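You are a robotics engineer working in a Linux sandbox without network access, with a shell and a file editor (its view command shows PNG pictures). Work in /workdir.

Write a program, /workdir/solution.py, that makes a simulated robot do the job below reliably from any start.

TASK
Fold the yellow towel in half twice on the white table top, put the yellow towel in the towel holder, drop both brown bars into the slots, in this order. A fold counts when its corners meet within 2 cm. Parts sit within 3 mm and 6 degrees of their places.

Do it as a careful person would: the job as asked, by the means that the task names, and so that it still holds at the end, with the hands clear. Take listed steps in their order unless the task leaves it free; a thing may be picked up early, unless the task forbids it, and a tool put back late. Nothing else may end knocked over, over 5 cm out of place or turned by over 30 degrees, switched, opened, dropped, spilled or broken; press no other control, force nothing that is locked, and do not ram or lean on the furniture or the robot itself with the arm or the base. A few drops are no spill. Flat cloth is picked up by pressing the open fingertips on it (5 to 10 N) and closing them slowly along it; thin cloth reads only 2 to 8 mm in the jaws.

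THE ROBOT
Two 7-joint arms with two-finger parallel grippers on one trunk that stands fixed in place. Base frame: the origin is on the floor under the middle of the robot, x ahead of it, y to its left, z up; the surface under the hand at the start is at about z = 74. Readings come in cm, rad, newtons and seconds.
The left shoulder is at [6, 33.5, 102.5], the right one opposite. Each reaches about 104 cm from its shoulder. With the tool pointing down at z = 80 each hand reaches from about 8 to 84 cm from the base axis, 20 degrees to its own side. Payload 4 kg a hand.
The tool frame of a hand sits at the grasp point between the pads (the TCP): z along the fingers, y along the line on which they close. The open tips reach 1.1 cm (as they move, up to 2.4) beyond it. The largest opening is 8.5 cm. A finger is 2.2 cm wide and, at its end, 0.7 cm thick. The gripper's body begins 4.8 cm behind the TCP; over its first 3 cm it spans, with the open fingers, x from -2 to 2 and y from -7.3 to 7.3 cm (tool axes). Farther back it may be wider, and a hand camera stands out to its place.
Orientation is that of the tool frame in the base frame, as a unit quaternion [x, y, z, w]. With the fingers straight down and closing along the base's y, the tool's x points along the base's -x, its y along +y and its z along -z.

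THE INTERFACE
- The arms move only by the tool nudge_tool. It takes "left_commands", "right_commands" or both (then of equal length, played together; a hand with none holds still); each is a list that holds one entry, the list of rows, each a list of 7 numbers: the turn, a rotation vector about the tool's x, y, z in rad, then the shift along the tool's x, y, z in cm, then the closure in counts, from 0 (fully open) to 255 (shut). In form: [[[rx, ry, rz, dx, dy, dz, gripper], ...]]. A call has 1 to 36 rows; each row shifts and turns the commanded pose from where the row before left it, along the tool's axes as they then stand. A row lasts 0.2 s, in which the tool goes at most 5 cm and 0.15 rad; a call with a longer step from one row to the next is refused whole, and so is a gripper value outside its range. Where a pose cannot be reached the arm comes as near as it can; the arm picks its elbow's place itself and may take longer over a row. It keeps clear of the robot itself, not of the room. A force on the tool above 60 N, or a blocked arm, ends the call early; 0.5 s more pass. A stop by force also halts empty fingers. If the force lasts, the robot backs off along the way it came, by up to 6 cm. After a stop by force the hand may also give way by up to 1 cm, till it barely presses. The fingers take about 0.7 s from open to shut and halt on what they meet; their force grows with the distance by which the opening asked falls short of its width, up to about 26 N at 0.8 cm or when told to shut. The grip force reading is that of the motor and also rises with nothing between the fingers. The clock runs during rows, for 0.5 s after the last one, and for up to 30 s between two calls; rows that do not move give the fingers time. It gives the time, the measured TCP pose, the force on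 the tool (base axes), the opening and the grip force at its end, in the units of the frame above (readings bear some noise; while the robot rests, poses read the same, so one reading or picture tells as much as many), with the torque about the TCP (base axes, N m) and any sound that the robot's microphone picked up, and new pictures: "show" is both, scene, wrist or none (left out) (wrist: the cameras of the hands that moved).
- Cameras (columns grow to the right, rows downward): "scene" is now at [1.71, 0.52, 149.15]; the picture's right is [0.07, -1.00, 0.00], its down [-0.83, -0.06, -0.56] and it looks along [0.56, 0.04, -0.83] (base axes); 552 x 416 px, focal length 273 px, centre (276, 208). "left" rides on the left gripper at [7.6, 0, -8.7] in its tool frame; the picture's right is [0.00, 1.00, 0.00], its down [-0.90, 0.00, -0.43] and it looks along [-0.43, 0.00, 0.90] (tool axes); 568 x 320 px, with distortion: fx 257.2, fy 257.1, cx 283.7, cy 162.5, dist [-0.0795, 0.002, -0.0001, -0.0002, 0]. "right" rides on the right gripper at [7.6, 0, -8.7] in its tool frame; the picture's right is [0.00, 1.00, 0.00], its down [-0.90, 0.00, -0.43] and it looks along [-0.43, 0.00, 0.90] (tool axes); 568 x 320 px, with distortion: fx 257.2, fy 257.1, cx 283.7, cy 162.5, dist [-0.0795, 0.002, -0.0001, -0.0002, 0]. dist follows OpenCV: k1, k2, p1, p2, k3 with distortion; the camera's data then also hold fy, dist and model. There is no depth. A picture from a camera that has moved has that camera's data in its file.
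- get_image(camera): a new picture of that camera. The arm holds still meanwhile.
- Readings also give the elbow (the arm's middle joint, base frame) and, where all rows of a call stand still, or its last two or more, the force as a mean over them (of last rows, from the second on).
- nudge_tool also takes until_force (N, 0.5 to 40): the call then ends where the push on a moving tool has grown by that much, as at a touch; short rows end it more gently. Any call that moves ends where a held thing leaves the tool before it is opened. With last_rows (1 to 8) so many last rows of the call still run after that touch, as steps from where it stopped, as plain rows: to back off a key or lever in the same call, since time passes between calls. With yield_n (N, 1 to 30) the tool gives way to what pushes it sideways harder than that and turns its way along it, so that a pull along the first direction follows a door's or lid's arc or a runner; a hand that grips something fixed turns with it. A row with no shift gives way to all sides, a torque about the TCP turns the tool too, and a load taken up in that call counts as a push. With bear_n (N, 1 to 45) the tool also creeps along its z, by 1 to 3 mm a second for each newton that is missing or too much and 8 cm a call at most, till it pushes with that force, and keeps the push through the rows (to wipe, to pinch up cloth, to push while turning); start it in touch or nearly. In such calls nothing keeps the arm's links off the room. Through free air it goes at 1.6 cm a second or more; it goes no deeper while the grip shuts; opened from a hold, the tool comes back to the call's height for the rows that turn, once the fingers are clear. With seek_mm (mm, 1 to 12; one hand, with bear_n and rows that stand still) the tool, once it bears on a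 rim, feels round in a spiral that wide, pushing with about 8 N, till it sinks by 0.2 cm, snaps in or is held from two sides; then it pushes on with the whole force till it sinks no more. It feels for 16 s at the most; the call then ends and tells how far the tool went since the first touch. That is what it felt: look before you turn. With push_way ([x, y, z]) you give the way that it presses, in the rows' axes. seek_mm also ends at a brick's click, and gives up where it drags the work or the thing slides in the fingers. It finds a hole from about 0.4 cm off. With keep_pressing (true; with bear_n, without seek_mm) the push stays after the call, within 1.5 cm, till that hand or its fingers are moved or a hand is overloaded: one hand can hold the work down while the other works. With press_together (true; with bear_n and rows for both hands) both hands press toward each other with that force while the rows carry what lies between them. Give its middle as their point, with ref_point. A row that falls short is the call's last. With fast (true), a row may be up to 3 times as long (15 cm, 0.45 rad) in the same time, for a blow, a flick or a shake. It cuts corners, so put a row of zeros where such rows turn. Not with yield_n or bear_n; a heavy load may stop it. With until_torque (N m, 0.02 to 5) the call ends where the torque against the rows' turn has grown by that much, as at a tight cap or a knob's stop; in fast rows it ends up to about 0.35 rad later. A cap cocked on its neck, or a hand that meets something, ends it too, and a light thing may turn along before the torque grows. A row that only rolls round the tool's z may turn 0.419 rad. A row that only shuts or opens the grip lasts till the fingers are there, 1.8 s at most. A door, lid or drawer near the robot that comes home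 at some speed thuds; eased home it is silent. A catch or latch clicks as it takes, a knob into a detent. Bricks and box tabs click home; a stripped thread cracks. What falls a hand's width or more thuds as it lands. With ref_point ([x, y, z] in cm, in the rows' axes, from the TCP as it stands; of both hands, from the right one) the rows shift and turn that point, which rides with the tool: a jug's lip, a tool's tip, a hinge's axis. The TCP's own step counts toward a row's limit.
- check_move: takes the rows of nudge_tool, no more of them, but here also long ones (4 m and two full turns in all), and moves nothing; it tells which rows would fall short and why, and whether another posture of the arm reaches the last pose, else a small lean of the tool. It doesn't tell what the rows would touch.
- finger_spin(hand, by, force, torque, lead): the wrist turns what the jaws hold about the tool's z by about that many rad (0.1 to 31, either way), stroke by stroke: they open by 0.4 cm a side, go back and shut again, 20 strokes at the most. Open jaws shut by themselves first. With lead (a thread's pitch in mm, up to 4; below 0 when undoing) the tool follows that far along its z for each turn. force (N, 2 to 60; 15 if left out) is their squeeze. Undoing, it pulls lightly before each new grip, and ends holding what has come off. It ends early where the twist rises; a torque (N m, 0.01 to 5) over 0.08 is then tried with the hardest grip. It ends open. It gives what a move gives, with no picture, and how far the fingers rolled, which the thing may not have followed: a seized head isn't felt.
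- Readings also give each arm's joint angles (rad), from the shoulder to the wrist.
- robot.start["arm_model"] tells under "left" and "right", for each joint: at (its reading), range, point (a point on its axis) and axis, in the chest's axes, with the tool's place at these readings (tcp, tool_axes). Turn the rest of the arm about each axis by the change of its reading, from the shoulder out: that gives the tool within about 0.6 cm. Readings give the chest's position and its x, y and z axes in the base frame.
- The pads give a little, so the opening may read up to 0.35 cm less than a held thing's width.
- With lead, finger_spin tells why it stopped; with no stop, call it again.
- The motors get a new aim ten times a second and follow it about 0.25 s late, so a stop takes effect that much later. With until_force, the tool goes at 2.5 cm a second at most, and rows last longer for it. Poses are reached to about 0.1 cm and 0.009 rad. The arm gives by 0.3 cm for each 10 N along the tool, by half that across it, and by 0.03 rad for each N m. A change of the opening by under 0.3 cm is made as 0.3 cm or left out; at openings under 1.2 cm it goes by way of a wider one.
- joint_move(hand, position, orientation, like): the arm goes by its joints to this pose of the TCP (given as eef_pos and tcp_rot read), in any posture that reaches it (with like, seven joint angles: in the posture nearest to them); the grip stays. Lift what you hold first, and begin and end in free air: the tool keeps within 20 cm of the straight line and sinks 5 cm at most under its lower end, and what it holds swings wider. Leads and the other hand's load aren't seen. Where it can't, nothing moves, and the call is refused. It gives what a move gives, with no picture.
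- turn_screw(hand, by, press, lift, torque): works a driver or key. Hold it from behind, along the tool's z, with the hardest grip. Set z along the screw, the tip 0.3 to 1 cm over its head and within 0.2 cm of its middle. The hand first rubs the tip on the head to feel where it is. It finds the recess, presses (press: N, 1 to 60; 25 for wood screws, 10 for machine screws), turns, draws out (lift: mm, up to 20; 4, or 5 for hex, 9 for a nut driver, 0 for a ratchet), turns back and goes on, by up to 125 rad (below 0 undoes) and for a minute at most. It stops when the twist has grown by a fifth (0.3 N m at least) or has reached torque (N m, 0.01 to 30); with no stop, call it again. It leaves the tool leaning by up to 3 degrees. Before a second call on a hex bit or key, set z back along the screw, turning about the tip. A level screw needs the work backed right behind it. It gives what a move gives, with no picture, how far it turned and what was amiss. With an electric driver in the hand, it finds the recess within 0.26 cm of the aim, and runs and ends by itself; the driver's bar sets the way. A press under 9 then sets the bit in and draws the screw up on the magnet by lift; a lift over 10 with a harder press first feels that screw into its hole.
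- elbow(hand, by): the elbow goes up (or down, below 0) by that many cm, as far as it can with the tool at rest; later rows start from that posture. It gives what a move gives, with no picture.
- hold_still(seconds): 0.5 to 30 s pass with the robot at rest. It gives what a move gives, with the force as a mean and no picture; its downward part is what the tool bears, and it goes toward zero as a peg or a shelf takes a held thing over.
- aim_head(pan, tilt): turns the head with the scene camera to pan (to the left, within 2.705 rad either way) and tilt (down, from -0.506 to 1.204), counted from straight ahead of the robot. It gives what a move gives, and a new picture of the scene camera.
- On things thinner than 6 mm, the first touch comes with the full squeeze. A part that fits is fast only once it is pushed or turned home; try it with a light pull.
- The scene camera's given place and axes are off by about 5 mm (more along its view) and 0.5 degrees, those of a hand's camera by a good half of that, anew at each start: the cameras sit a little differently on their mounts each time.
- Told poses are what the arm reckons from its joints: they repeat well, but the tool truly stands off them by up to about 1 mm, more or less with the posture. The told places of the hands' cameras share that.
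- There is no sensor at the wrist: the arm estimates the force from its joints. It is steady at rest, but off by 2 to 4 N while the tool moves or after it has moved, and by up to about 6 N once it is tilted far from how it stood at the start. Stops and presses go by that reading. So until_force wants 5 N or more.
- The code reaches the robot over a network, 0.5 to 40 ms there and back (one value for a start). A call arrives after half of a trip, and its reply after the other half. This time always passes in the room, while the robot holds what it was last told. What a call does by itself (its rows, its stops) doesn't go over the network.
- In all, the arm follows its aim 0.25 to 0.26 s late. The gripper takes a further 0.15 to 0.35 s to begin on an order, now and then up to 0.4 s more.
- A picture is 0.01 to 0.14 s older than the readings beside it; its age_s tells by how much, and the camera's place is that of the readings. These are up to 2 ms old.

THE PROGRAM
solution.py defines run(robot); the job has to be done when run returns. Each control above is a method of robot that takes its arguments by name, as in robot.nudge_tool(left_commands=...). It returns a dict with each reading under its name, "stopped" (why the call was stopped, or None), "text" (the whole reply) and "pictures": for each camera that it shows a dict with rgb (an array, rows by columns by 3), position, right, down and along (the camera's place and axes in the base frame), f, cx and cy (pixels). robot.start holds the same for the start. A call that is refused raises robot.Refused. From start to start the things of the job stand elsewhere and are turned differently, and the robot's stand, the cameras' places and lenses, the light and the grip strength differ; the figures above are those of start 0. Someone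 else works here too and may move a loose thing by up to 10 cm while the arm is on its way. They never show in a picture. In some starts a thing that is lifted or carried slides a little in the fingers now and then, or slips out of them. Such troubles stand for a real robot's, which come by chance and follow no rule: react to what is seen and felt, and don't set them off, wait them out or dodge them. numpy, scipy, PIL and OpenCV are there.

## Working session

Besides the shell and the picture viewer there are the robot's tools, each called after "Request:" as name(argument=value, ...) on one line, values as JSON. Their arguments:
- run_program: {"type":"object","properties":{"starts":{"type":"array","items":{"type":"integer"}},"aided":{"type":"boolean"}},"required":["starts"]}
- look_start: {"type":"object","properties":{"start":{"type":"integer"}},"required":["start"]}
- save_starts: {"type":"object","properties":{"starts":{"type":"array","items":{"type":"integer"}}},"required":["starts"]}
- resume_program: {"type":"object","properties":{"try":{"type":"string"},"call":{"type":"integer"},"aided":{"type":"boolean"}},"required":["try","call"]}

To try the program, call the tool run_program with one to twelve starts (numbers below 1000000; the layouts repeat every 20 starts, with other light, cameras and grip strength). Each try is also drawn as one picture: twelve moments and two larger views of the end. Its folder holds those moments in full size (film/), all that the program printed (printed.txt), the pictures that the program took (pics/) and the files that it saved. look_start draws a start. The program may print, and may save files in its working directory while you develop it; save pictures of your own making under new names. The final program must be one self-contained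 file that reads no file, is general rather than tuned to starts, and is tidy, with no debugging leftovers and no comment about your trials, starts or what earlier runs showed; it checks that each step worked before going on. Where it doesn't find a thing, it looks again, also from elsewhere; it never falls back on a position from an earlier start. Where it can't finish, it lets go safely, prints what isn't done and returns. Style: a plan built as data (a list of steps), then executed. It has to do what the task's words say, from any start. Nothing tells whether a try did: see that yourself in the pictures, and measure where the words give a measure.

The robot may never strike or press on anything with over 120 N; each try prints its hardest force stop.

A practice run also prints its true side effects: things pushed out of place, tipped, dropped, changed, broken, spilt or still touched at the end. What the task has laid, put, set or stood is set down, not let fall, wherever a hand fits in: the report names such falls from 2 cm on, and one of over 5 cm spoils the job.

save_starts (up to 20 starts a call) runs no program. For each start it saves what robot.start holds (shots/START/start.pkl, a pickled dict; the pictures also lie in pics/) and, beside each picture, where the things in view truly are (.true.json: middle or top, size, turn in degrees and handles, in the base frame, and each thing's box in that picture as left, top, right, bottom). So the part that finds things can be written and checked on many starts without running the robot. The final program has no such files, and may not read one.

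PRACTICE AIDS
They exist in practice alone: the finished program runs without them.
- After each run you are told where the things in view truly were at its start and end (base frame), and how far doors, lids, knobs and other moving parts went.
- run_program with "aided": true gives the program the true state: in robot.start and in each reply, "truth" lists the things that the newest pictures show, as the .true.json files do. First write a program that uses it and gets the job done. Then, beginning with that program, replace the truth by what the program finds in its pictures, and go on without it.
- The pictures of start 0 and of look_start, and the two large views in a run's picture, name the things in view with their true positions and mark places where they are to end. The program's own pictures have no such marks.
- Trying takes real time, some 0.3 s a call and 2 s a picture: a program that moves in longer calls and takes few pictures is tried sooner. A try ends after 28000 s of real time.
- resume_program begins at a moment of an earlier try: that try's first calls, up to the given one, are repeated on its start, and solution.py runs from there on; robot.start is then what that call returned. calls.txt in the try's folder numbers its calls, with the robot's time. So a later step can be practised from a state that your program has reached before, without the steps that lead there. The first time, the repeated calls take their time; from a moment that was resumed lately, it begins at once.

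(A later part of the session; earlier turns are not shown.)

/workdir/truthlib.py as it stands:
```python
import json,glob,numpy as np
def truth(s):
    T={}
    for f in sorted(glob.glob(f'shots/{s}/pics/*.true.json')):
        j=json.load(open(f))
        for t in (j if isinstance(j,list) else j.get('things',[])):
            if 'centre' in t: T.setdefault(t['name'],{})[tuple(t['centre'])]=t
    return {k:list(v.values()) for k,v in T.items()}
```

```bash
cd /workdir && ls && cat build.sh && wc -l src/*.py solution.py && cat src/e_job.py
```

```text
b3.sh
b4.sh
build.sh
camlib.py
col.py
crop.py
dry.py
exp.py
f1.py
final.py
final_v1.py
final_v2.py
final_v3.py
fitik.py
hist.pkl
idx.py
kin.py
last.sh
lg.py
lg2.py
lg3.py
lib0.py
lib1.py
lib2.py
lib3.py
lib4.py
lib5.py
lib6.py
log.txt
mkres.py
mkres2.py
mkres3.py
mock.py
mock2.py
mock3.py
mont.py
off.py
old2.py
pic.py
pics
r3.sh
res.sh
res2.sh
runs
seg.py
sh2.py
shots
show.py
solution.py
src
start0
sum2.sh
t1.py
t10.py
t11.py
t12.py
t13.py
t14.py
t15.py
t16.py
t17.py
t18.py
t19.py
t2.py
t20.py
t21.py
t22.py
t23.py
t24.py
t25.py
t26.py
t27.py
t28.py
t29.py
t3.py
t30.py
t31.py
t32.py
t33.py
t34.py
t35.py
t36.py
t37.py
t38.py
t39.py
t4.py
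t40.py
t41.py
t42.py
t43.py
t44.py
t5.py
t6.py
t7.py
t8.py
t9.py
truthlib.py
v
v3.sh
v4.sh
v5.sh
v6.sh
var.sh
var2.sh
#!/bin/bash
cd /workdir; cat src/a_base.py src/b_view.py src/c_find.py src/d_rig.py src/e_job.py src/f_plan.py > final.py
if [ "$1" = final ]; then cp final.py solution.py; else cat final.py src/z_dbg.py $1 > solution.py; fi
    79 src/a_base.py
    78 src/b_view.py
   225 src/c_find.py
   148 src/d_rig.py
   147 src/d_rig_v3.py
   543 src/e_job.py
   532 src/e_job_071.py
   541 src/e_job_081.py
   534 src/e_job_124.py
   503 src/e_job_old.py
   531 src/e_job_v3.py
   530 src/e_job_wide.py
    46 src/f_plan.py
     4 src/lays.py
    11 src/r1.py
     1 src/var.py
     7 src/x1.py
    18 src/x10.py
    64 src/x11.py
     5 src/x12.py
    14 src/x13.py
     8 src/x14.py
    13 src/x15.py
    22 src/x16.py
    11 src/x17.py
    10 src/x18.py
     9 src/x19.py
    28 src/x2.py
    18 src/x20.py
     3 src/x21.py
    11 src/x22.py
     6 src/x23.py
     4 src/x24.py
    11 src/x25_unpinch.py
    14 src/x26.py
     4 src/x27.py
    20 src/x28.py
    16 src/x29.py
    12 src/x3.py
    21 src/x30.py
    34 src/x31.py
    31 src/x32.py
    25 src/x4b.py
     6 src/x5.py
    40 src/x6.py
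    81 src/x7.py
    61 src/x7_old.py
    26 src/x8.py
    10 src/x9.py
    71 src/z_dbg.py
  1119 solution.py
  6306 total

# ---------------------------------------------------------------- what is known of the table

CALIBRATION_LOOKS = [(-7, -6, 19, 30), (0, -6, 15, 90), (7, -3, 19, 180), (8, -28, 21, 180)]


class Job:
    """The robot and the latest knowledge of where things are."""

    def __init__(self, robot):
        self.rig = Rig(robot)
        self.holder = None      # its Place
        self.bench = None       # a free spot on the table that both hands reach
        self.towel = None       # its middle
        self.filled = set()     # the sides, 1 (far) or -1 (near), whose slots hold a bar
        self.astray = []        # Places of bars that lie on the holder outside the slots

    def near_holder(self, dx, dy, z):
        return at(self.holder.middle + turn(Z * self.holder.angle) @ [dx, dy, 0], z)

    def park_right(self):
        self.rig.seat("right", np.array([36.0, -58.0, 100.0]), -QUARTER)

    def park_left(self):
        self.rig.seat("left", np.array([38.0, 24.0, 112.0]), QUARTER)

    def scene_views(self):
        """The scene camera's picture, then more of them with the arms out of the way and the head turned."""
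        yield self.rig.look("scene")
        self.park_right()
        self.park_left()
        for pan in (0.45, -0.45, 0.0):
            self.rig.robot.aim_head(pan=pan, tilt=1.0)
            yield self.rig.look("scene")

    def let_go(self):
        """Lowers what the hands hold, opens them and lifts them clear."""
        rig = self.rig
        holding = [hand for hand in HANDS if 0.12 < rig.gap(hand) < BAR_WIDTH + 0.6]
        if holding:
            rig.shift(holding, Z * (TABLE + 0.6 - min(rig.tip(hand)[2] for hand in holding)), 0, 1.0, until_force=7)
            rig.fingers(holding, [2.6, 4.0])
        for hand in HANDS:
            if (rise := TABLE + 18 - rig.tip(hand)[2]) > 1:
                rig.fingers([hand], [4.0])
                rig.shift([hand], rise * (Z + 0.2 * way(heading(SHOULDER[hand] - rig.tip(hand)))), 4.0)


def look_at_holder(job):
    """Measures the holder's place from above, searching for it if need be; returns the view."""
    def guesses():
        if job.holder:
            yield job.holder
        yield from filter(None, (spot_holder(view, (50, 25), 25) for view in job.scene_views()))

    for job.holder in guesses():
        for height in (18, 24):
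            job.rig.seat("left", job.near_holder(0, -7, TABLE + height), job.holder.angle + QUARTER)
            view = job.rig.look("left")
            if place := measure_holder(view, job.holder):
                job.holder = place
                return view
    raise Trouble("the holder was not found")


def surveyed(job):
    return job.bench is not None


def survey(job):
    """Finds the holder and calibrates the left hand's camera on it."""
    rig = job.rig
    job.park_right()
    look_at_holder(job)
    views = []
    for dx, dy, height, yaw in CALIBRATION_LOOKS:
        rig.move({"left": tip_pose("left", job.near_holder(dx, dy, TABLE + height), np.radians(yaw), OPEN)})
        views.append(rig.look("left"))
    place, mount = fit_holder(views, job.holder, calibrate=True)
    require(place and (abs(mount) < 5 * MOUNT_PLAY).all(), "the looks at the holder do not agree")
    job.holder, rig.mounts["left"] = place, mount
    job.bench = at(place.middle + [np.clip(50 - place.middle[0], -1.5, 7), -30.5, 0], TABLE)


# ---------------------------------------------------------------- the towel

def stance(tilts, splay=0, twist=0):
    """How the hands are turned while the towel hangs from them, given in degrees.

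    They tilt toward the way that it is laid. The right hand, which is nearest to the loose corners, may also splay,
    to draw the hem taut, and twist, to turn the corners backward.
    """
    return np.radians([[tilts[0], 0, 0], [tilts[1], splay, -twist]])


UPRIGHT = stance((0, 0))


class Grip(namedtuple("Grip", "spans yaws")):
    """Both hands on one line across the towel, at `spans` from its middle, jaws square to the line."""

    def tips(self, line):
        return {hand: line.middle + span * way(line.angle) for hand, span in zip(HANDS, self.spans)}

    def poses(self, line, z, gap=0.0, turns=UPRIGHT, toward=X, level=False):
        across = np.cross(Z, toward)
        return {hand: tip_pose(hand, at(tip, z), line.angle + yaw + twist, gap, tilt * across, level, splay)
                for (hand, tip), yaw, (tilt, splay, twist) in zip(self.tips(line).items(), self.yaws, turns)}


# How a hanging towel is laid: its size along the way; how far behind the fingertips its hem ends; the fingertips'
# stroke and the course after it, both as (run, height); the stances in the stroke and at the end; and the opening
# that lets go. The stroke is quick, so that the hem lags and lands trailing, with no corner tucked under.
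# The course is slow; it unrolls the rest and pulls the plies straight.
Lay = namedtuple("Lay", "length hang stroke course first last release")

TOWEL_SIZES = [(TOWEL_WIDTH, TOWEL_LENGTH), (TOWEL_LENGTH / 2, TOWEL_WIDTH), (TOWEL_LENGTH / 2, TOWEL_WIDTH / 2)]
CLOSING_STEP, SWEEPING_STEP = 0.6, 0.225
STROKE_STEP, COURSE_STEP = 4.98, 1.2
HEM_DISTANCE = 10.25    # of the folded towel's middle

FIRST_GRIP = Grip((12.95, -13.7), (np.pi, -np.pi))
FIRST_GAP, FIRST_PRESS = 4.2, 7
FIRST_LAY = Lay(TOWEL_LENGTH / 2, 19.1, [(0, 21.3)], [(4.5, 18.3), (20.4, 3.2), (23.9, 3.2), (26.2, 0.9)],
                UPRIGHT, stance((10, 10)), 3.8)

SECOND_GRIP = Grip((9.1, -9.15), (np.pi, 0.0))
SECOND_GAP, SECOND_PRESS, SECOND_SHIFT = 4.3, 10, 0.1
SECOND_LAY = Lay(TOWEL_WIDTH / 2, 13.1, [(0, 14.9), (4.4, 13.0), (8.6, 10.8), (12.3, 8.0)],
                 [(17.1, 3.2), (18.1, 3.2), (20.4, 0.9), (22.9, 0.9)], stance((0, 18), 5, 12), stance((10, 25)), 3.8)

CARRY_GRIP = Grip((8.6, -8.6), (np.pi, 0.0))
CARRY_STANCE = stance((0, 15))
FREE_END = 6.7      # from the resting fingertip to the towel's corners
SPINE_REACH, SPINE_PRESS = 8.5, 14
HOLDER_LAY = Lay(TOWEL_WIDTH / 2, 7.5, [(0, 8.4), (4.35, 6.3), (8.0, 3.3)], [(10.5, 0.9)],
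                 stance((15, 38), 13, 15), stance((0, 20)), 7.6)
HOLDER_SHIFT = -2.0


def measure_towel(job, folds):
    """The corners of the towel's outline, seen from above; searches for it if need be."""
    def guesses():
        for _ in range(0 if job.towel is None else 3):
            yield job.towel
        for view in job.scene_views():
            if (found := spot_towel(view)) is not None:
                yield found
                yield job.towel

    rig = job.rig
    for guess in guesses():
        rig.seat("right", at(guess - [9, 28, 0], TABLE + 21), 0.0 if folds else -np.pi)
        rig.seat("left", at(guess + [TOWEL_SIZES[folds][0] / 2 - 5, 3, 0], TABLE + 21), np.pi, swivel=SWIVEL_OUT)
        view = rig.look("left")
        corners = towel_corners(view, guess, TABLE + 0.2 * (1 + folds))
        found = spot_towel(view) if corners is None else corners.mean(0)
        job.towel = guess if found is None else found
        if corners is not None and apart(guess, job.towel) < 4:
            return corners
    raise Trouble("the towel's outline was not seen")


def has_size(corners, folds, tolerance):
    return (abs(side_lengths(corners) - np.tile(TOWEL_SIZES[folds], 2)) < tolerance).all()


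def folded(job, folds):
    return has_size(measure_towel(job, folds), folds, 2.0)


def hover(job, poses, corners):
    job.rig.move(poses)
    require(cloth_areas(job.rig.look("left"), corners, 2.0)[1] < 25, "the towel has been moved")


def require_cloth(rig):
    require(all(rig.gap(hand) > 0.1 for hand in HANDS), "a hand does not hold the towel")


def finish_pinch(rig):
    """Eases the press, so that the table's friction does not keep the fingers from shutting."""
    eased_off = {hand: (pose := rig.pose(hand, 0))._replace(point=pose.point + Z * 0.1) for hand in HANDS}
    rig.follow([eased_off] * 6)
    require_cloth(rig)


def pinch(job, grip, line, corners, gap, press):
    """Presses the open fingertips on the cloth to either side of a line and shuts them slowly along it."""
    rig = job.rig
    hover(job, grip.poses(line, TABLE + 10, gap, level=True), corners)
    rig.move(grip.poses(line, TABLE + 1, gap, level=True), 2.0)
    for _ in range(5):      # a fingertip that lifts off for a moment ends the call
        rig.fingers(HANDS, [gap] * 8, bear_n=press)
        if not rig.fingers(HANDS, [*np.arange(gap - CLOSING_STEP, 1.1, -CLOSING_STEP), 0], bear_n=press):
            break
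        gap = min(rig.gap(hand) for hand in HANDS)
    finish_pinch(rig)


def pinch_spine(job, grip, line, corners, reach):
    """Pinches the folded edge: one fingertip rests on the cloth at `line`, the other sweeps the edge up to it."""
    rig = job.rig
    inward = way(line.angle + QUARTER)
    upright = grip.poses(Place(line.middle - inward * reach / 2, line.angle), TABLE + 10, level=True)

    def poses(z, gap):
        result = {}
        for hand, tip in grip.tips(line).items():
            axes = turn(np.cross(inward, Z) * np.arcsin(0.25 / (gap + 0.7))) @ upright[hand].axes
            jaws = axes[:, 1] * np.sign(axes[:, 1] @ inward)
            result[hand] = Pose(at(tip, z) - jaws * gap / 2 - axes[:, 2] * tip_depth(gap), axes, gap)
        return result

    hover(job, poses(TABLE + 10, reach), corners)
    rig.move(poses(TABLE + 1.3, reach), 2.0)
    for _ in range(5):
        rig.fingers(HANDS, [reach] * 8, bear_n=SPINE_PRESS)
        offsets = {hand: rig.pose(hand, None).point - pose.point for hand, pose in poses(TABLE, reach).items()}
        gaps = [*np.arange(reach, 1.4, -SWEEPING_STEP), 1.3]
        # The fingers lag a row behind their orders, so each row's pose is that for the opening before.
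        sweep = [{hand: Pose(p.point + offsets[hand], p.axes, order) for hand, p in poses(TABLE, gap).items()}
                 for gap, order in zip(gaps + [1.0] * 3, gaps[1:] + [0] * 4)]
        if not rig.follow(sweep, bear_n=SPINE_PRESS) or (reach := min(rig.gap(hand) for hand in HANDS)) < 1.3:
            break
    finish_pinch(rig)


def lift(rig, grip, line, height, turns, toward):
    """Lifts the pinched towel, the hands turning as they rise; returns the line that the fingertips are on."""
    first = min(rig.tip(hand)[2] for hand in HANDS)
    rig.follow([grip.poses(line, blend(first, TABLE + 0.2 + height, share), 0.0, turns * share, toward)
                for share in steps(int(3 + height / 2.5))])
    require_cloth(rig)
    return Place(at(line.middle, TABLE + 0.2 + height), line.angle)


def swing(rig, grip, line, goal, turns_from, turns_to, toward):
    """Carries the hanging towel, at its height, to another line."""
    z = line.middle[2]
    rig.follow([grip.poses(Place(blend(line.middle, goal.middle, share), blend(line.angle, goal.angle, share)), z,
                           0.0, blend(turns_from, turns_to, share), toward) for share in eased(18)])
    require_cloth(rig)
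    return Place(at(goal.middle, z), goal.angle)


def release(rig, opening):
    """Opens the jaws without sinking the lower fingertip, and draws them back out of the cloth."""
    poses = {hand: rig.pose(hand, None) for hand in HANDS}

    def row(gap, back):
        return {hand: Pose(point + Z * abs(axes[2, 1]) * (gap - 0.4) / 2 - axes[:, 2] * back, axes, gap)
                for hand, (point, axes, _) in poses.items()}

    rig.follow([row(gap, 0) for gap in [1.4, *blend(1.4, opening, steps(2)), opening]]
               + [row(opening, back) for back in 5 * steps(5)])
    rig.shift(HANDS, Z * 5, opening)


def lay_down(rig, grip, line, lay, goal, toward):
    """Carries the hanging towel on and lays it flat, with its middle at the goal and its fold foremost."""
    landed, end = lay.stroke[-1][0], lay.course[-1][0]
    start = Place(goal + toward * (lay.hang - lay.length / 2 - end), heading(toward) + QUARTER)

    def poses(run, height):
        turns = blend(lay.first, lay.last, max(0, (run - landed) / (end - landed)) ** 2)
        return grip.poses(Place(start.middle + toward * run, start.angle), goal[2] + height, 0.0, turns, toward)

    swing(rig, grip, line, start, lay.first, lay.first, toward)
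    rig.follow([poses(*lay.stroke[0])] * 3, 2.0)
    rig.follow([poses(*point) for point in lay.stroke], STROKE_STEP)
    rig.follow([poses(*point) for point in lay.course], COURSE_STEP)
    release(rig, lay.release)


def fold(job, grip, line, lay, goal, toward):
    """Lifts the towel by its pinched middle, so that the halves hang together, and lays them down."""
    job.towel = goal
    line = lift(job.rig, grip, line, lay.hang + 4.7, lay.first, toward)
    lay_down(job.rig, grip, line, lay, goal, toward)


def fold_once(job):
    far_left, near_left, near_right, far_right = corners = measure_towel(job, 0)
    require(has_size(corners, 0, 9), "the towel does not lie spread out")
    line = Place(job.towel, heading(far_left - near_left + far_right - near_right))
    pinch(job, FIRST_GRIP, line, corners, FIRST_GAP, FIRST_PRESS)
    fold(job, FIRST_GRIP, line, FIRST_LAY, job.bench, X)


def fold_twice(job):
    _, near_left, near_right, _ = corners = measure_towel(job, 1)
    require(has_size(corners, 1, 5), "the towel does not lie folded once")
    angle = heading(near_left - near_right) - QUARTER
    line = Place((near_left + near_right) / 2 + turn(Z * angle) @ [HEM_DISTANCE, SECOND_SHIFT, 0], angle)
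    pinch(job, SECOND_GRIP, line, corners, SECOND_GAP, SECOND_PRESS)
    fold(job, SECOND_GRIP, line, SECOND_LAY, job.bench, -Y)


def stowed(job):
    if apart(job.towel, job.holder.middle) > HOLDER_SIZE[1] / 2:
        return False
    job.park_right()
    view = look_at_holder(job)
    rim = np.array([job.near_holder(x * HOLDER_SIZE[0] / 2, y * HOLDER_SIZE[1] / 2, HOLDER_RIM)
                    for x, y in ((1, 1), (-1, 1), (-1, -1), (1, -1))])
    within, beyond = cloth_areas(view, rim, 0.0)
    return within > np.prod(TOWEL_SIZES[2]) / 3 and beyond < 5


def stow_towel(job):
    rig, grip, lay = job.rig, CARRY_GRIP, HOLDER_LAY
    _, near_left, near_right, far_right = corners = measure_towel(job, 2)
    require(has_size(corners, 2, 5), "the towel does not lie folded twice")
    require(apart(job.towel, job.holder.middle) > 19, "the towel does not lie clear of the holder")
    angle = heading(far_right - near_right)
    line = Place(near_left + unit(near_right - near_left) * FREE_END + way(angle) * HEM_DISTANCE, angle)
    pinch_spine(job, grip, line, corners, SPINE_REACH)
    line = lift(rig, grip, Place(line.middle - way(angle + QUARTER) * 0.5, angle), 18.8, CARRY_STANCE, -Y)
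    halfway = Place(blend(line.middle, job.holder.middle, 0.6), job.holder.angle)
    line = swing(rig, grip, line, halfway, CARRY_STANCE, lay.first, -Y)
    rig.raise_elbow("left")
    for _ in range(3):
        line = swing(rig, grip, line, job.holder, lay.first, lay.first, -Y)
        was, job.holder = job.holder, measure_holder(rig.look("left"), job.holder) or job.holder
        if apart(was.middle, job.holder.middle) < 2:
            break
    job.towel = job.holder.middle
    lay_down(rig, grip, line, lay, job.near_holder(0, HOLDER_SHIFT, HOLDER_FLOOR), way(job.holder.angle - QUARTER))


# ---------------------------------------------------------------- the bars

BAR_OPENING = 4.2
BAR_GRIP_HEIGHT = 0.4       # of the fingertips over the bar's underside
TABLE_CLEARANCE = 3.2       # of a carried bar's underside
SLOT_CLEARANCE = SLOT_TOP - SLOT_BOTTOM + 1.6
SIDES = (1, -1)
LEFT_REACH = 62             # from the shoulder, with the hand upright
HANDOVER_YAW = {"left": np.pi, "right": 0.0}
HANDOVER_BACK = 3.5


def bar_pose(hand, bar, rise, gap, back=0.0, aside=0.0):
    """The hand across a bar, `rise` over the height of the grip and `back` from its middle toward the camera."""
    tip = bar.middle + turn(Z * bar.angle) @ [-back, aside, BAR_GRIP_HEIGHT + rise]
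    return {hand: tip_pose(hand, tip, bar.angle, gap, level=True)}


def slot_place(job, side):
    return Place(job.near_holder(side * SLOT_OFFSET, 0, SLOT_BOTTOM), job.holder.angle + QUARTER)


def bar_ends(bar):
    along = way(bar.angle) * np.cos(bar.slope) + Z * np.sin(bar.slope)
    return bar.middle + np.outer([1, -1], along) * BAR_LENGTH / 2


def in_slot(job, bar, side):
    slot = slot_place(job, side)
    errors = (bar_ends(bar) - slot.middle) @ turn(Z * slot.angle)
    return (abs(errors[:, 1:]) < [0.6, 1.1]).all() and abs(errors[:, 0].mean()) < 1.2


def locate_bar(job, hand, bar):
    """Measures the bar that lies about here; returns its place and whether it lies on its side."""
    rig = job.rig
    lowest = np.radians(15 if hand == "left" else -172)
    bar = bar._replace(angle=lowest + (bar.angle - lowest) % np.pi)
    rig.seat(hand, at(bar.middle - way(bar.angle) * 6.5, TABLE + 19), bar.angle)
    for _ in range(4):
        views = []
        for aside in (np.copysign(5, (SHOULDER[hand] - bar.middle) @ way(bar.angle + QUARTER)), 0):
            rig.move(bar_pose(hand, bar, 11, OPEN, back=6.5, aside=aside))
            views.append(rig.look(hand))
        was, (bar, rolled) = bar, measure_bar(views[1], views[0], bar.middle)
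        require(abs(bar.middle[2] - TABLE - 4) < 6, "what was seen is no bar")
        if np.linalg.norm(was.middle - bar.middle) < 1.5 and way(was.angle) @ way(bar.angle) > 0.995:
            return (Place(at(bar.middle, TABLE), bar.angle) if lies_flat(bar) else bar), rolled
    raise Trouble("the bar does not lie still")


def bars_seated(job, count):
    """Looks which slots hold a bar, and notes any bar that lies on the holder outside them."""
    guesses = spot_bars(look_at_holder(job), at(job.holder.middle, SLOT_BOTTOM), 12)
    bars = [locate_bar(job, "left", guess)[0] for guess in guesses]
    job.filled = {side for side in SIDES for bar in bars if in_slot(job, bar, side)}
    job.astray = [bar for bar in bars if not any(in_slot(job, bar, side) for side in SIDES)]
    return len(job.filled) >= count


def nearer_hand(bar):
    return "left" if apart(bar.middle, SHOULDER["left"]) < LEFT_REACH or bar.middle[1] > 0 else "right"


def find_loose_bar(job):
    """The hand for the next bar, the bar's place, and whether it lies on its side."""
    def guesses():
        while job.astray:
            yield job.astray.pop()
        for view in job.scene_views():
            seated = [view.on_plane(view.pixels(slot_place(job, side).middle), TABLE) for side in job.filled]
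            for bar in sorted(spot_bars(view, job.bench - Y * 15, 42), key=lambda bar: -bar.middle[1]):
                if all(apart(bar.middle, other) > 5 for other in seated):
                    yield bar

    for guess in guesses():
        hand = nearer_hand(guess)
        (job.park_right if hand == "left" else job.park_left)()
        try:
            bar, rolled = locate_bar(job, hand, guess)
        except (Trouble, job.rig.robot.Refused):
            continue
        if not any(in_slot(job, bar, side) for side in SIDES):
            return hand, bar, rolled
    raise Trouble("no loose bar was found")


def require_bar(rig, hand):
    require(abs(rig.gap(hand) - BAR_WIDTH) < 0.5, "the bar is not in the fingers")


def settle(rig, goal):
    """Goes to a pose and takes out what error is left."""
    rig.move(goal, 2.0)
    rig.move(goal)


def close_on_bar(rig, hand):
    rig.fingers([hand], [3.0, 2.2, 0, 0])
    require_bar(rig, hand)


def take_bar(job, hand, bar, height, back=0.0):
    """Grips a bar and lifts its underside to a height; returns how far back of its middle it is held."""
    rig = job.rig
    settle(rig, bar_pose(hand, bar, 3, BAR_OPENING, back))
    rig.move(bar_pose(hand, bar, 0, BAR_OPENING, back), 0.5, until_force=10)
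    require(rig.tip(hand)[2] < bar.middle[2] + BAR_HEIGHT - 0.7, "the fingers met something")
    close_on_bar(rig, hand)
    held = (bar.middle - rig.tip(hand)) @ way(bar.angle)
    rig.shift([hand], Z * (height - bar.middle[2]), 0)
    require_bar(rig, hand)
    return held


def set_bar_down(job, hand, goal, back):
    rig = job.rig
    rig.move(bar_pose(hand, goal, TABLE_CLEARANCE, 0, back), 2.0)
    require_bar(rig, hand)
    rig.move(bar_pose(hand, goal, 0.05, 0, back), 0.4, until_force=7)
    rig.fingers([hand], [2.6, BAR_OPENING])
    rig.shift([hand], Z * 14, BAR_OPENING, 2.5)
    job.park_right()
    return goal


def lies_flat(bar):
    return (bar_ends(bar)[:, 2] < TABLE + 1.1).all()


def bring_to_bench(job, hand, bar):
    """Sets a bar down where the left hand reaches it; returns that place."""
    goal = Place(job.bench, np.copysign(QUARTER, SHOULDER[hand][1]))
    droop = abs(np.sin(bar.slope)) * BAR_LENGTH / 2
    height = TABLE + TABLE_CLEARANCE if lies_flat(bar) else max(bar.middle[2], SLOT_TOP) + droop + 1.5
    held = take_bar(job, hand, bar, height)
    job.rig.move(bar_pose(hand, goal, height - TABLE, 0, held), 2.0)
    return set_bar_down(job, hand, goal, held)


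def roll_upright(job, giver, bar):
    """Passes a bar that lies on its side to the other hand, the two at a right angle, and sets it on the bench."""
    rig, taker = job.rig, "left" if giver == "right" else "right"
    places = {hand: Place(job.bench, yaw) for hand, yaw in HANDOVER_YAW.items()}
    axis = job.bench + Z * (TABLE_CLEARANCE + BAR_HEIGHT / 2)

    def leaning(hand, away, gap):
        point, axes, _ = bar_pose(hand, places[hand], TABLE_CLEARANCE + away, gap, HANDOVER_BACK)[hand]
        roll = turn(-X * np.copysign(QUARTER / 2, SHOULDER[hand][1]))
        return {hand: Pose(axis + roll @ (point - axis), roll @ axes, gap)}

    take_bar(job, giver, bar, TABLE + TABLE_CLEARANCE, HANDOVER_BACK)
    rig.move(bar_pose(giver, places[giver], TABLE_CLEARANCE, 0, HANDOVER_BACK), 2.0)
    rig.move(leaning(giver, 0, 0), 2.0)
    rig.seat(taker, at(job.bench + Y * np.copysign(28, SHOULDER[taker][1]), TABLE + 24), HANDOVER_YAW[taker])
    require_bar(rig, giver)
    rig.move(leaning(taker, 9, BAR_OPENING))
    rig.move(leaning(taker, 0, BAR_OPENING), 1.0, until_force=10)
    close_on_bar(rig, taker)
    rig.fingers([giver], [2.6, BAR_OPENING])
    rig.move(leaning(giver, 24, BAR_OPENING), 2.5)
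    return set_bar_down(job, taker, places[taker], HANDOVER_BACK)


def stands_still(job, place):
    return place and apart(place.middle, job.holder.middle) < 0.5 and abs(place.angle - job.holder.angle) < 0.02


def line_up(job, side, held):
    """Holds the bar over its slots. A close look tells if the holder has moved; a look from higher up, where to."""
    rig = job.rig
    for _ in range(5):
        settle(rig, bar_pose("left", slot_place(job, side), SLOT_CLEARANCE, 0, back=held))
        require_bar(rig, "left")
        if stands_still(job, fit_holder([rig.look("left")], job.holder)[0]):
            return
        rig.move(bar_pose("left", slot_place(job, 0), 13, 0, back=7), 2.0)
        place = measure_holder(rig.look("left"), job.holder)
        require(place, "the holder is not where it was seen")
        if stands_still(job, place):
            return
        job.holder = place
    raise Trouble("the holder does not stand still")


def slot_bar(job):
    rig, side = job.rig, max(set(SIDES) - job.filled)
    hand, bar, rolled = find_loose_bar(job)
    for _ in range(3):
        if hand == "left" and lies_flat(bar) and not rolled:
            break
        guess = (roll_upright if rolled and lies_flat(bar) else bring_to_bench)(job, hand, bar)
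        hand, (bar, rolled) = "left", locate_bar(job, "left", guess)
    require(lies_flat(bar) and not rolled, "the bar does not lie upright on the table")
    held = take_bar(job, "left", bar, SLOT_BOTTOM + SLOT_CLEARANCE)
    line_up(job, side, held)
    settle(rig, bar_pose("left", slot_place(job, side), SLOT_CLEARANCE - 0.8, 0, back=held))
    rig.move(bar_pose("left", slot_place(job, side), 0, 0, back=held), 0.25, until_force=5)
    require_bar(rig, "left")
    if rig.tip("left")[2] > SLOT_BOTTOM + BAR_GRIP_HEIGHT + 0.7:
        rig.fingers(["left"], [0] * 3, bear_n=8, seek_mm=4)
    rig.fingers(["left"], [2.6, BAR_OPENING])
    rig.shift(["left"], Z * 10, BAR_OPENING)


def hands_clear(job):
    return all(job.rig.tip(hand)[2] > TABLE + 24 for hand in HANDS)


def clear_hands(job):
    job.park_right()
    job.park_left()
```

```bash
cd /workdir && cat t44.py && python3 t44.py 135 | tail -70; grep -n "TOWEL_" src/a_base.py src/c_find.py | head
```

```text
import glob,pickle,numpy as np,sys
from scipy.spatial.transform import Rotation as R
import final as F
rows=[]
for d in sorted(glob.glob('runs/*')):
    n=int(d[5:8])
    if n<int(sys.argv[1]): continue
    try: H=pickle.load(open(d+'/hist.pkl','rb'))
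    except Exception: continue
    def cor(h):
        t=[t for t in (h['r'].get('truth') or []) if t['name']=='yellow towel'] if h['name']=='get_image' else []
        return np.array(t[0]['own_corners']) if t else None
    def rest(r):
        A=R.from_quat(r['right_tcp_rot']).as_matrix(); g=r['right_finger_gap']; j=A[:,1]*np.sign(A[1,1])
        return np.array(r['right_eef_pos'])+A[:,2]*F.tip_depth(min(g,8.5))+j*g/2
    c=None
    for i,h in enumerate(H):
        r=h['r']; k=h['kw']; c=c if cor(h) is None else cor(h)
        if k.get('bear_n')==14 and c is not None and r['right_finger_gap']>8:
            j=i+1
            while H[j]['kw'].get('bear_n'): j+=1
            p0,p1=rest(r),rest(H[j]['r']); cs=[cor(x) for x in H[j:] if cor(x) is not None]
            if len(cs)<3: break
            e=[x for x in cs if x[:,2].max()<76.5][-1]; a=cs[0]
            rows.append((d[5:8]+d[-4:],j-i,*(p0-c[0])[:2],*(p1-p0)[:2],H[j]['r']['right_finger_gap'],H[j]['r']['right_grasp_force'],*(a[0]-c[0])[:2],*(a[3]-c[3])[:2],*(a[1]-c[1])[:2],*((e[3]-e[0])-(c[3]-c[0]))[:2],*(e[3]-e[0])[:2],np.linalg.norm(e[:,None]-e[None],axis=2).max()))
            break
print('run calls | tip-c0 | tip drift | gap F | c0 move | c3 move | c1 move | d(c3-c0) | c3-c0 | M')
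for r in sorted(rows,key=lambda r:r[15]): print('%s %d | %4.1f %4.1f | %4.1f %4.1f | %.2f %2.0f | %4.1f %4.1f | %4.1f %4.1f | %4.1f %4.1f | %4.1f %4.1f | %4.1f %4.1f | %.1f'%r)
run calls | tip-c0 | tip drift | gap F | c0 move | c3 move | c1 move | d(c3-c0) | c3-c0 | M
135t262 4 |  1.4 -6.3 |  0.4 -1.1 | 0.85 41 |  0.5 -0.8 |  0.5 -0.7 |  0.4 -1.0 | -0.1 -0.2 |  0.3 -0.1 | 0.6
135t276 2 |  1.6 -6.5 |  0.3 -0.4 | 0.75 18 |  0.4  0.0 |  0.4  0.0 |  0.4  0.1 |  0.2 -0.1 |  0.3 -0.2 | 0.6
135t277 2 |  1.5 -6.6 |  0.2 -0.4 | 0.72 21 |  0.0 -0.4 |  0.0 -0.4 | -0.1 -0.4 |  0.0 -0.1 |  0.3 -0.2 | 1.5
135t269 2 |  1.6 -6.4 |  0.3 -0.5 | 0.68 33 |  0.1 -0.4 |  0.1 -0.4 |  0.1 -0.5 | -0.3 -0.0 | -0.1 -0.2 | 1.0
135t264 2 |  1.6 -6.3 |  0.2 -0.3 | 0.71 21 |  0.1 -0.3 |  0.0 -0.3 | -0.1 -0.5 |  0.1  0.0 |  0.4  0.0 | 0.6
135t268 2 |  1.8 -6.1 |  0.2 -0.4 | 0.82 24 |  0.3 -0.3 |  0.2  0.0 |  0.1 -0.3 |  0.1  0.0 |  0.8  0.3 | 1.0
135t265 2 |  1.6 -6.4 |  0.3 -0.3 | 0.84 20 | -0.1 -0.1 | -0.1 -0.3 | -0.2 -0.4 |  0.1  0.1 |  0.3 -0.1 | 0.6
135t270 2 |  1.4 -6.2 |  0.2 -0.4 | 0.80 18 |  0.0 -0.7 | -0.1 -0.9 | -0.1 -1.0 |  0.0  0.1 |  0.3  0.0 | 1.0
135t261 8 |  1.3 -6.5 |  0.6 -1.6 | 0.81 38 |  0.7 -1.1 |  0.7 -1.2 |  0.7 -1.3 |  0.1  0.1 |  0.3 -0.2 | 0.6
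135t263 2 |  1.3 -6.3 |  0.4 -0.3 | 0.77 26 |  0.4  0.1 |  0.4 -0.2 |  0.6 -0.2 |  0.2  0.1 |  0.4 -0.1 | 1.3
135t260 2 |  1.7 -6.0 |  0.3 -0.2 | 1.13 37 |  0.5 -0.1 |  0.4 -0.1 |  0.3 -0.2 |  0.5  1.1 |  1.1  1.4 | 1.9
src/a_base.py:20:TOWEL_WIDTH, TOWEL_LENGTH = 30.0, 42.0
```

```bash
cd /workdir && cat src/a_base.py src/d_rig.py src/f_plan.py
```

```text
"""Folds the yellow towel twice, lays it in the towel holder and sets both bars into the holder's slots.

Lengths are in cm, angles in rad, places in the robot's base frame.
"""
from collections import namedtuple
from contextlib import suppress
from functools import cached_property, partial

import cv2
import numpy as np
from scipy.ndimage import gaussian_filter, gaussian_filter1d, maximum_filter1d
from scipy.optimize import least_squares
from scipy.spatial.transform import Rotation

X, Y, Z = np.eye(3)
QUARTER = np.pi / 2
HANDS = ("left", "right")

TABLE = 74.0
TOWEL_WIDTH, TOWEL_LENGTH = 30.0, 42.0
HOLDER_SIZE = (30.6, 23.6)
HOLDER_FLOOR, HOLDER_RIM, SLOT_BOTTOM, SLOT_TOP = TABLE + 0.8, TABLE + 3.0, TABLE + 4.0, TABLE + 6.0
SLOT_OFFSET = 6.0
BAR_LENGTH, BAR_WIDTH, BAR_HEIGHT = 24.2, 1.8, 2.0

Place = namedtuple("Place", "middle angle slope", defaults=[0.0])
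Pose = namedtuple("Pose", "point axes gap")


class Trouble(Exception):
    """Something did not come out as planned."""


def require(condition, complaint):
    if not condition:
        raise Trouble(complaint)


# ---------------------------------------------------------------- geometry

def unit(v):
    return v / np.linalg.norm(v)


def turn(vector):
    return cv2.Rodrigues(np.asarray(vector, float))[0]


def turn_between(axes, goal):
    return Rotation.from_matrix(axes.T @ goal).as_rotvec()


def way(angle):
    return np.array([np.cos(angle), np.sin(angle), 0.0])


def heading(v):
    return np.arctan2(v[1], v[0])


def at(point, z):
    return np.array([point[0], point[1], z], float)


def apart(a, b):
    return np.hypot(a[0] - b[0], a[1] - b[1])


def steps(count):
    return np.linspace(0, 1, count + 1)[1:]


def eased(count):
    return (1 - np.cos(np.pi * steps(count))) / 2


def blend(a, b, share):
    return a + (b - a) * share


# ---------------------------------------------------------------- moving the arms

DOWN = np.diag([-1.0, 1.0, -1.0])
SHOULDER = {"left": np.array([6.0, 33.5, 102.5]), "right": np.array([6.0, -33.5, 102.5])}
# The left elbow leans in, away from the wall, except where it must make room for the right arm.
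SWIVEL = {"left": np.radians(-22), "right": np.radians(-30)}
SWIVEL_OUT = np.radians(30)
WRIST_TO_TIP, WRIST_REACH = 33.35, 71.0
OPEN = 8.5


def tip_depth(gap):
    """How far the fingertips reach beyond the TCP at this opening."""
    return 2.4 - 5.715 * (1 - np.sqrt(1 - (gap / 11.43 - 0.1045) ** 2))


def tip_pose(hand, tip, yaw, gap, tilt=np.zeros(3), level=False, splay=0.0):
    """Fingers down with their tips at a point, leaning as far as the reach needs.

    With `level` the hand leans only about the jaws' line, so that both fingertips stay at one height.
    `splay` turns the fingers about that line, toward the side of the camera.
    """
    upright = turn(tilt) @ turn(Z * yaw) @ DOWN @ turn(Y * splay)
    about = unit(np.cross(upright[:, 2], tip - SHOULDER[hand]))
    if level:
        about = upright[:, 1] * np.sign(upright[:, 1] @ about)
    for lean in np.radians(np.arange(0, 60, 0.25)):
        axes = turn(about * lean) @ upright
        if np.linalg.norm(tip - WRIST_TO_TIP * axes[:, 2] - SHOULDER[hand]) <= WRIST_REACH:
            break
    return Pose(tip - axes[:, 2] * tip_depth(gap), axes, gap)


class Arm:
    """The kinematics of one arm, used to choose its posture."""

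    def __init__(self, model, chest):
        self.zero, self.limits = np.array(model["at"]), np.array(model["range"])
        self.pivots, self.tcp = np.array(model["point"]) + chest, np.array(model["tcp"]) + chest
        self.joint_axes, self.tool_axes = np.array(model["axis"]), np.array(model["tool_axes"]).T

    def forward(self, joints):
        """The TCP, the tool's axes and the elbow's swivel about the line from shoulder to wrist."""
        axes, shift, pivots = np.eye(3), np.zeros(3), []
        for axis, pivot, angle in zip(self.joint_axes, self.pivots, joints - self.zero):
            pivots.append(axes @ pivot + shift)
            joint = turn(unit(axis) * angle)
            shift, axes = axes @ (pivot - joint @ pivot) + shift, axes @ joint
        line, elbow = unit(pivots[5] - pivots[1]), pivots[3] - pivots[1]
        left = unit(np.cross(Z, line))
        return axes @ self.tcp + shift, axes @ self.tool_axes, np.arctan2(elbow @ left, elbow @ np.cross(line, left))

    def joints_for(self, pose, swivel, guess):
        def misfit(joints):
            point, axes, now = self.forward(joints)
            return np.r_[point - pose.point, 30 * turn_between(axes, pose.axes), 10 * (now - swivel)]

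        low, high = self.limits.T
        return least_squares(misfit, np.clip(guess, low + 0.05, high - 0.05), bounds=(low + 0.01, high - 0.01)).x


class Rig:
    """The robot's controls, in terms of poses in the base frame."""

    def __init__(self, robot):
        self.robot, self.state = robot, robot.start
        self.arms = {h: Arm(robot.start["arm_model"][h], np.array(robot.start["chest position"])) for h in HANDS}
        self.mounts = {camera: np.zeros(6) for camera in (*HANDS, "scene")}

    def gap(self, hand):
        return self.state[hand + "_finger_gap"]

    def pose(self, hand, gap):
        """Where the hand is now, with this opening."""
        axes = Rotation.from_quat(self.state[hand + "_tcp_rot"]).as_matrix()
        return Pose(np.array(self.state[hand + "_eef_pos"], float), axes, gap)

    def tip(self, hand):
        point, axes, gap = self.pose(hand, self.gap(hand))
        return point + axes[:, 2] * tip_depth(min(gap, OPEN))

    def follow(self, path, stride=3.0, **options):
        """Goes through waypoints, each a dict of hand to Pose, in one row or more to each.

        Returns True if a move by feel ended early.
        """
        now = {hand: self.pose(hand, None) for hand in path[0]}
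        rows = []
        for goal in path:
            legs = {h: (goal[h].point - now[h].point, turn_between(now[h].axes, goal[h].axes)) for h in now}
            longest = max(max(np.linalg.norm(s) / stride, np.linalg.norm(t) / 0.14) for s, t in legs.values())
            count = max(1, int(np.ceil(longest)))
            rows += [{h: Pose(now[h].point + s * share, now[h].axes @ turn(t * share), goal[h].gap)
                      for h, (s, t) in legs.items()} for share in steps(count)]
            now = goal
        for first in range(0, len(rows), 36):
            part = rows[first:first + 36]
            self.state = self.robot.nudge_tool(**{h + "_commands": [self.commands(h, part)] for h in now}, **options)
            stopped = self.state["stopped"]
            if stopped and options:
                return True
            require(not stopped, stopped)
            require(options or all(np.linalg.norm(self.pose(h, None).point - part[-1][h].point) < 1.5 for h in now),
                    "a hand fell short of its pose")
        return False

    def commands(self, hand, rows):
        commands, before = [], self.pose(hand, None)
        for pose in (row[hand] for row in rows):
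            closure = np.clip(255 * (1 - pose.gap / OPEN), 0, 255)
            command = np.r_[turn_between(before.axes, pose.axes), (pose.point - before.point) @ before.axes, closure]
            commands.append(np.round(command, 5).tolist())
            before = pose
        return commands

    def move(self, goal, stride=4.0, **options):
        return self.follow([goal], stride, **options)

    def fingers(self, hands, gaps, **options):
        return self.follow([{hand: self.pose(hand, gap) for hand in hands} for gap in gaps], **options)

    def shift(self, hands, offset, gap, stride=1.5, **options):
        poses = {hand: self.pose(hand, gap) for hand in hands}
        return self.move({hand: p._replace(point=p.point + offset) for hand, p in poses.items()}, stride, **options)

    def seat(self, hand, tip, yaw, gap=OPEN, swivel=None):
        """Goes through free air to a pose, in the posture with the elbow up and the wrist wound to `yaw`."""
        pose = tip_pose(hand, tip, yaw, gap)
        bearing, side = heading(tip - SHOULDER[hand]), np.sign(SHOULDER[hand][1])
        guess = [-side * bearing, 0.8, 0, 1.2, 0, 1.1, np.pi - side * (yaw - bearing)]
        self.state = self.robot.joint_move(
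            hand=hand, position=pose.point.tolist(), orientation=Rotation.from_matrix(pose.axes).as_quat().tolist(),
            like=self.arms[hand].joints_for(pose, swivel or SWIVEL[hand], guess).tolist())
        require(not self.state["stopped"], self.state["stopped"])
        if abs(self.gap(hand) - gap) > 1:
            self.fingers([hand], [gap])

    def raise_elbow(self, hand):
        try:
            self.state = self.robot.elbow(hand=hand, by=15)
        except self.robot.Refused:
            pass

    def look(self, camera):
        self.state = self.robot.hold_still(seconds=0.5)
        return View(self.robot.get_image(camera=camera)["pictures"][camera], self.mounts[camera])



# ---------------------------------------------------------------- the plan

# A step's action is repeated till its check passes, `tries` times at the most.
Step = namedtuple("Step", "name action check tries")

PLAN = [
    Step("find the holder", survey, surveyed, 4),
    Step("fold the towel in half", fold_once, partial(folded, folds=1), 3),
    Step("fold the towel in half again", fold_twice, partial(folded, folds=2), 3),
    Step("put the towel in the holder", stow_towel, stowed, 3),
    Step("set one bar into its slots", slot_bar, partial(bars_seated, count=1), 15),
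    Step("set the other bar into its slots", slot_bar, partial(bars_seated, count=2), 15),
    Step("take the hands away", clear_hands, hands_clear, 2),
]


def guarded(job, name, action):
    """Runs an action; if it gets into trouble, says so and frees the hands."""
    troubles = (Trouble, job.rig.robot.Refused)
    try:
        return action(job)
    except troubles as trouble:
        print(f"{name}: {trouble}")
    with suppress(*troubles):
        job.let_go()
    return None


def attempt(job, step):
    for _ in range(step.tries):
        guarded(job, step.name, step.action)
        if guarded(job, step.name, step.check):
            return True
    return False


def run(robot):
    job = Job(robot)
    for index, step in enumerate(PLAN):
        if not attempt(job, step):
            guarded(job, "take the hands away", clear_hands)
            print("Not done:", "; ".join(later.name for later in PLAN[index:-1]))
            return
    print("Done.")
```

```bash
cd /workdir && ./build.sh final && awk 'length>120' solution.py && python3 mock2.py 0 7 2 2>&1 | tail -5; cp solution.py final_v4.py; md5sum solution.py; ls runs | sed 's/.*start//' | sort -n | uniq | tail -30 | tr '\n' ' '
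```

```text
0 [59.  35.5] t 277 calls 213 [[6.01, -0.02, 2.39], [-5.99, -0.02, 2.39]] fold_twice[c11 ey0 l4:0.3 t25] stow_towel[c12 ey3 l6:0.4 t50]
Done.
7 [54.  25.5] t 277 calls 213 [[6.01, -0.02, 2.39], [-5.99, -0.08, 2.39]] stow_towel[c14 ey8 r7:0.4 t43]
Done.
2 [39.  35.5] t 276 calls 213 [[6.01, -0.02, 2.39], [-5.99, 0.03, 2.39]] stow_towel[c15 ey4 l4:0.5 t43] slot_bar[c21 ey0 l4:0.1 t7]
10adcf54b8f1bed495f520a74a1a65ce  solution.py
234 235 236 237 238 239 240 241 242 243 244 245 248 249 250 256 257 258 260 261 262 263 264 265 268 269 270 276 277 278 
```

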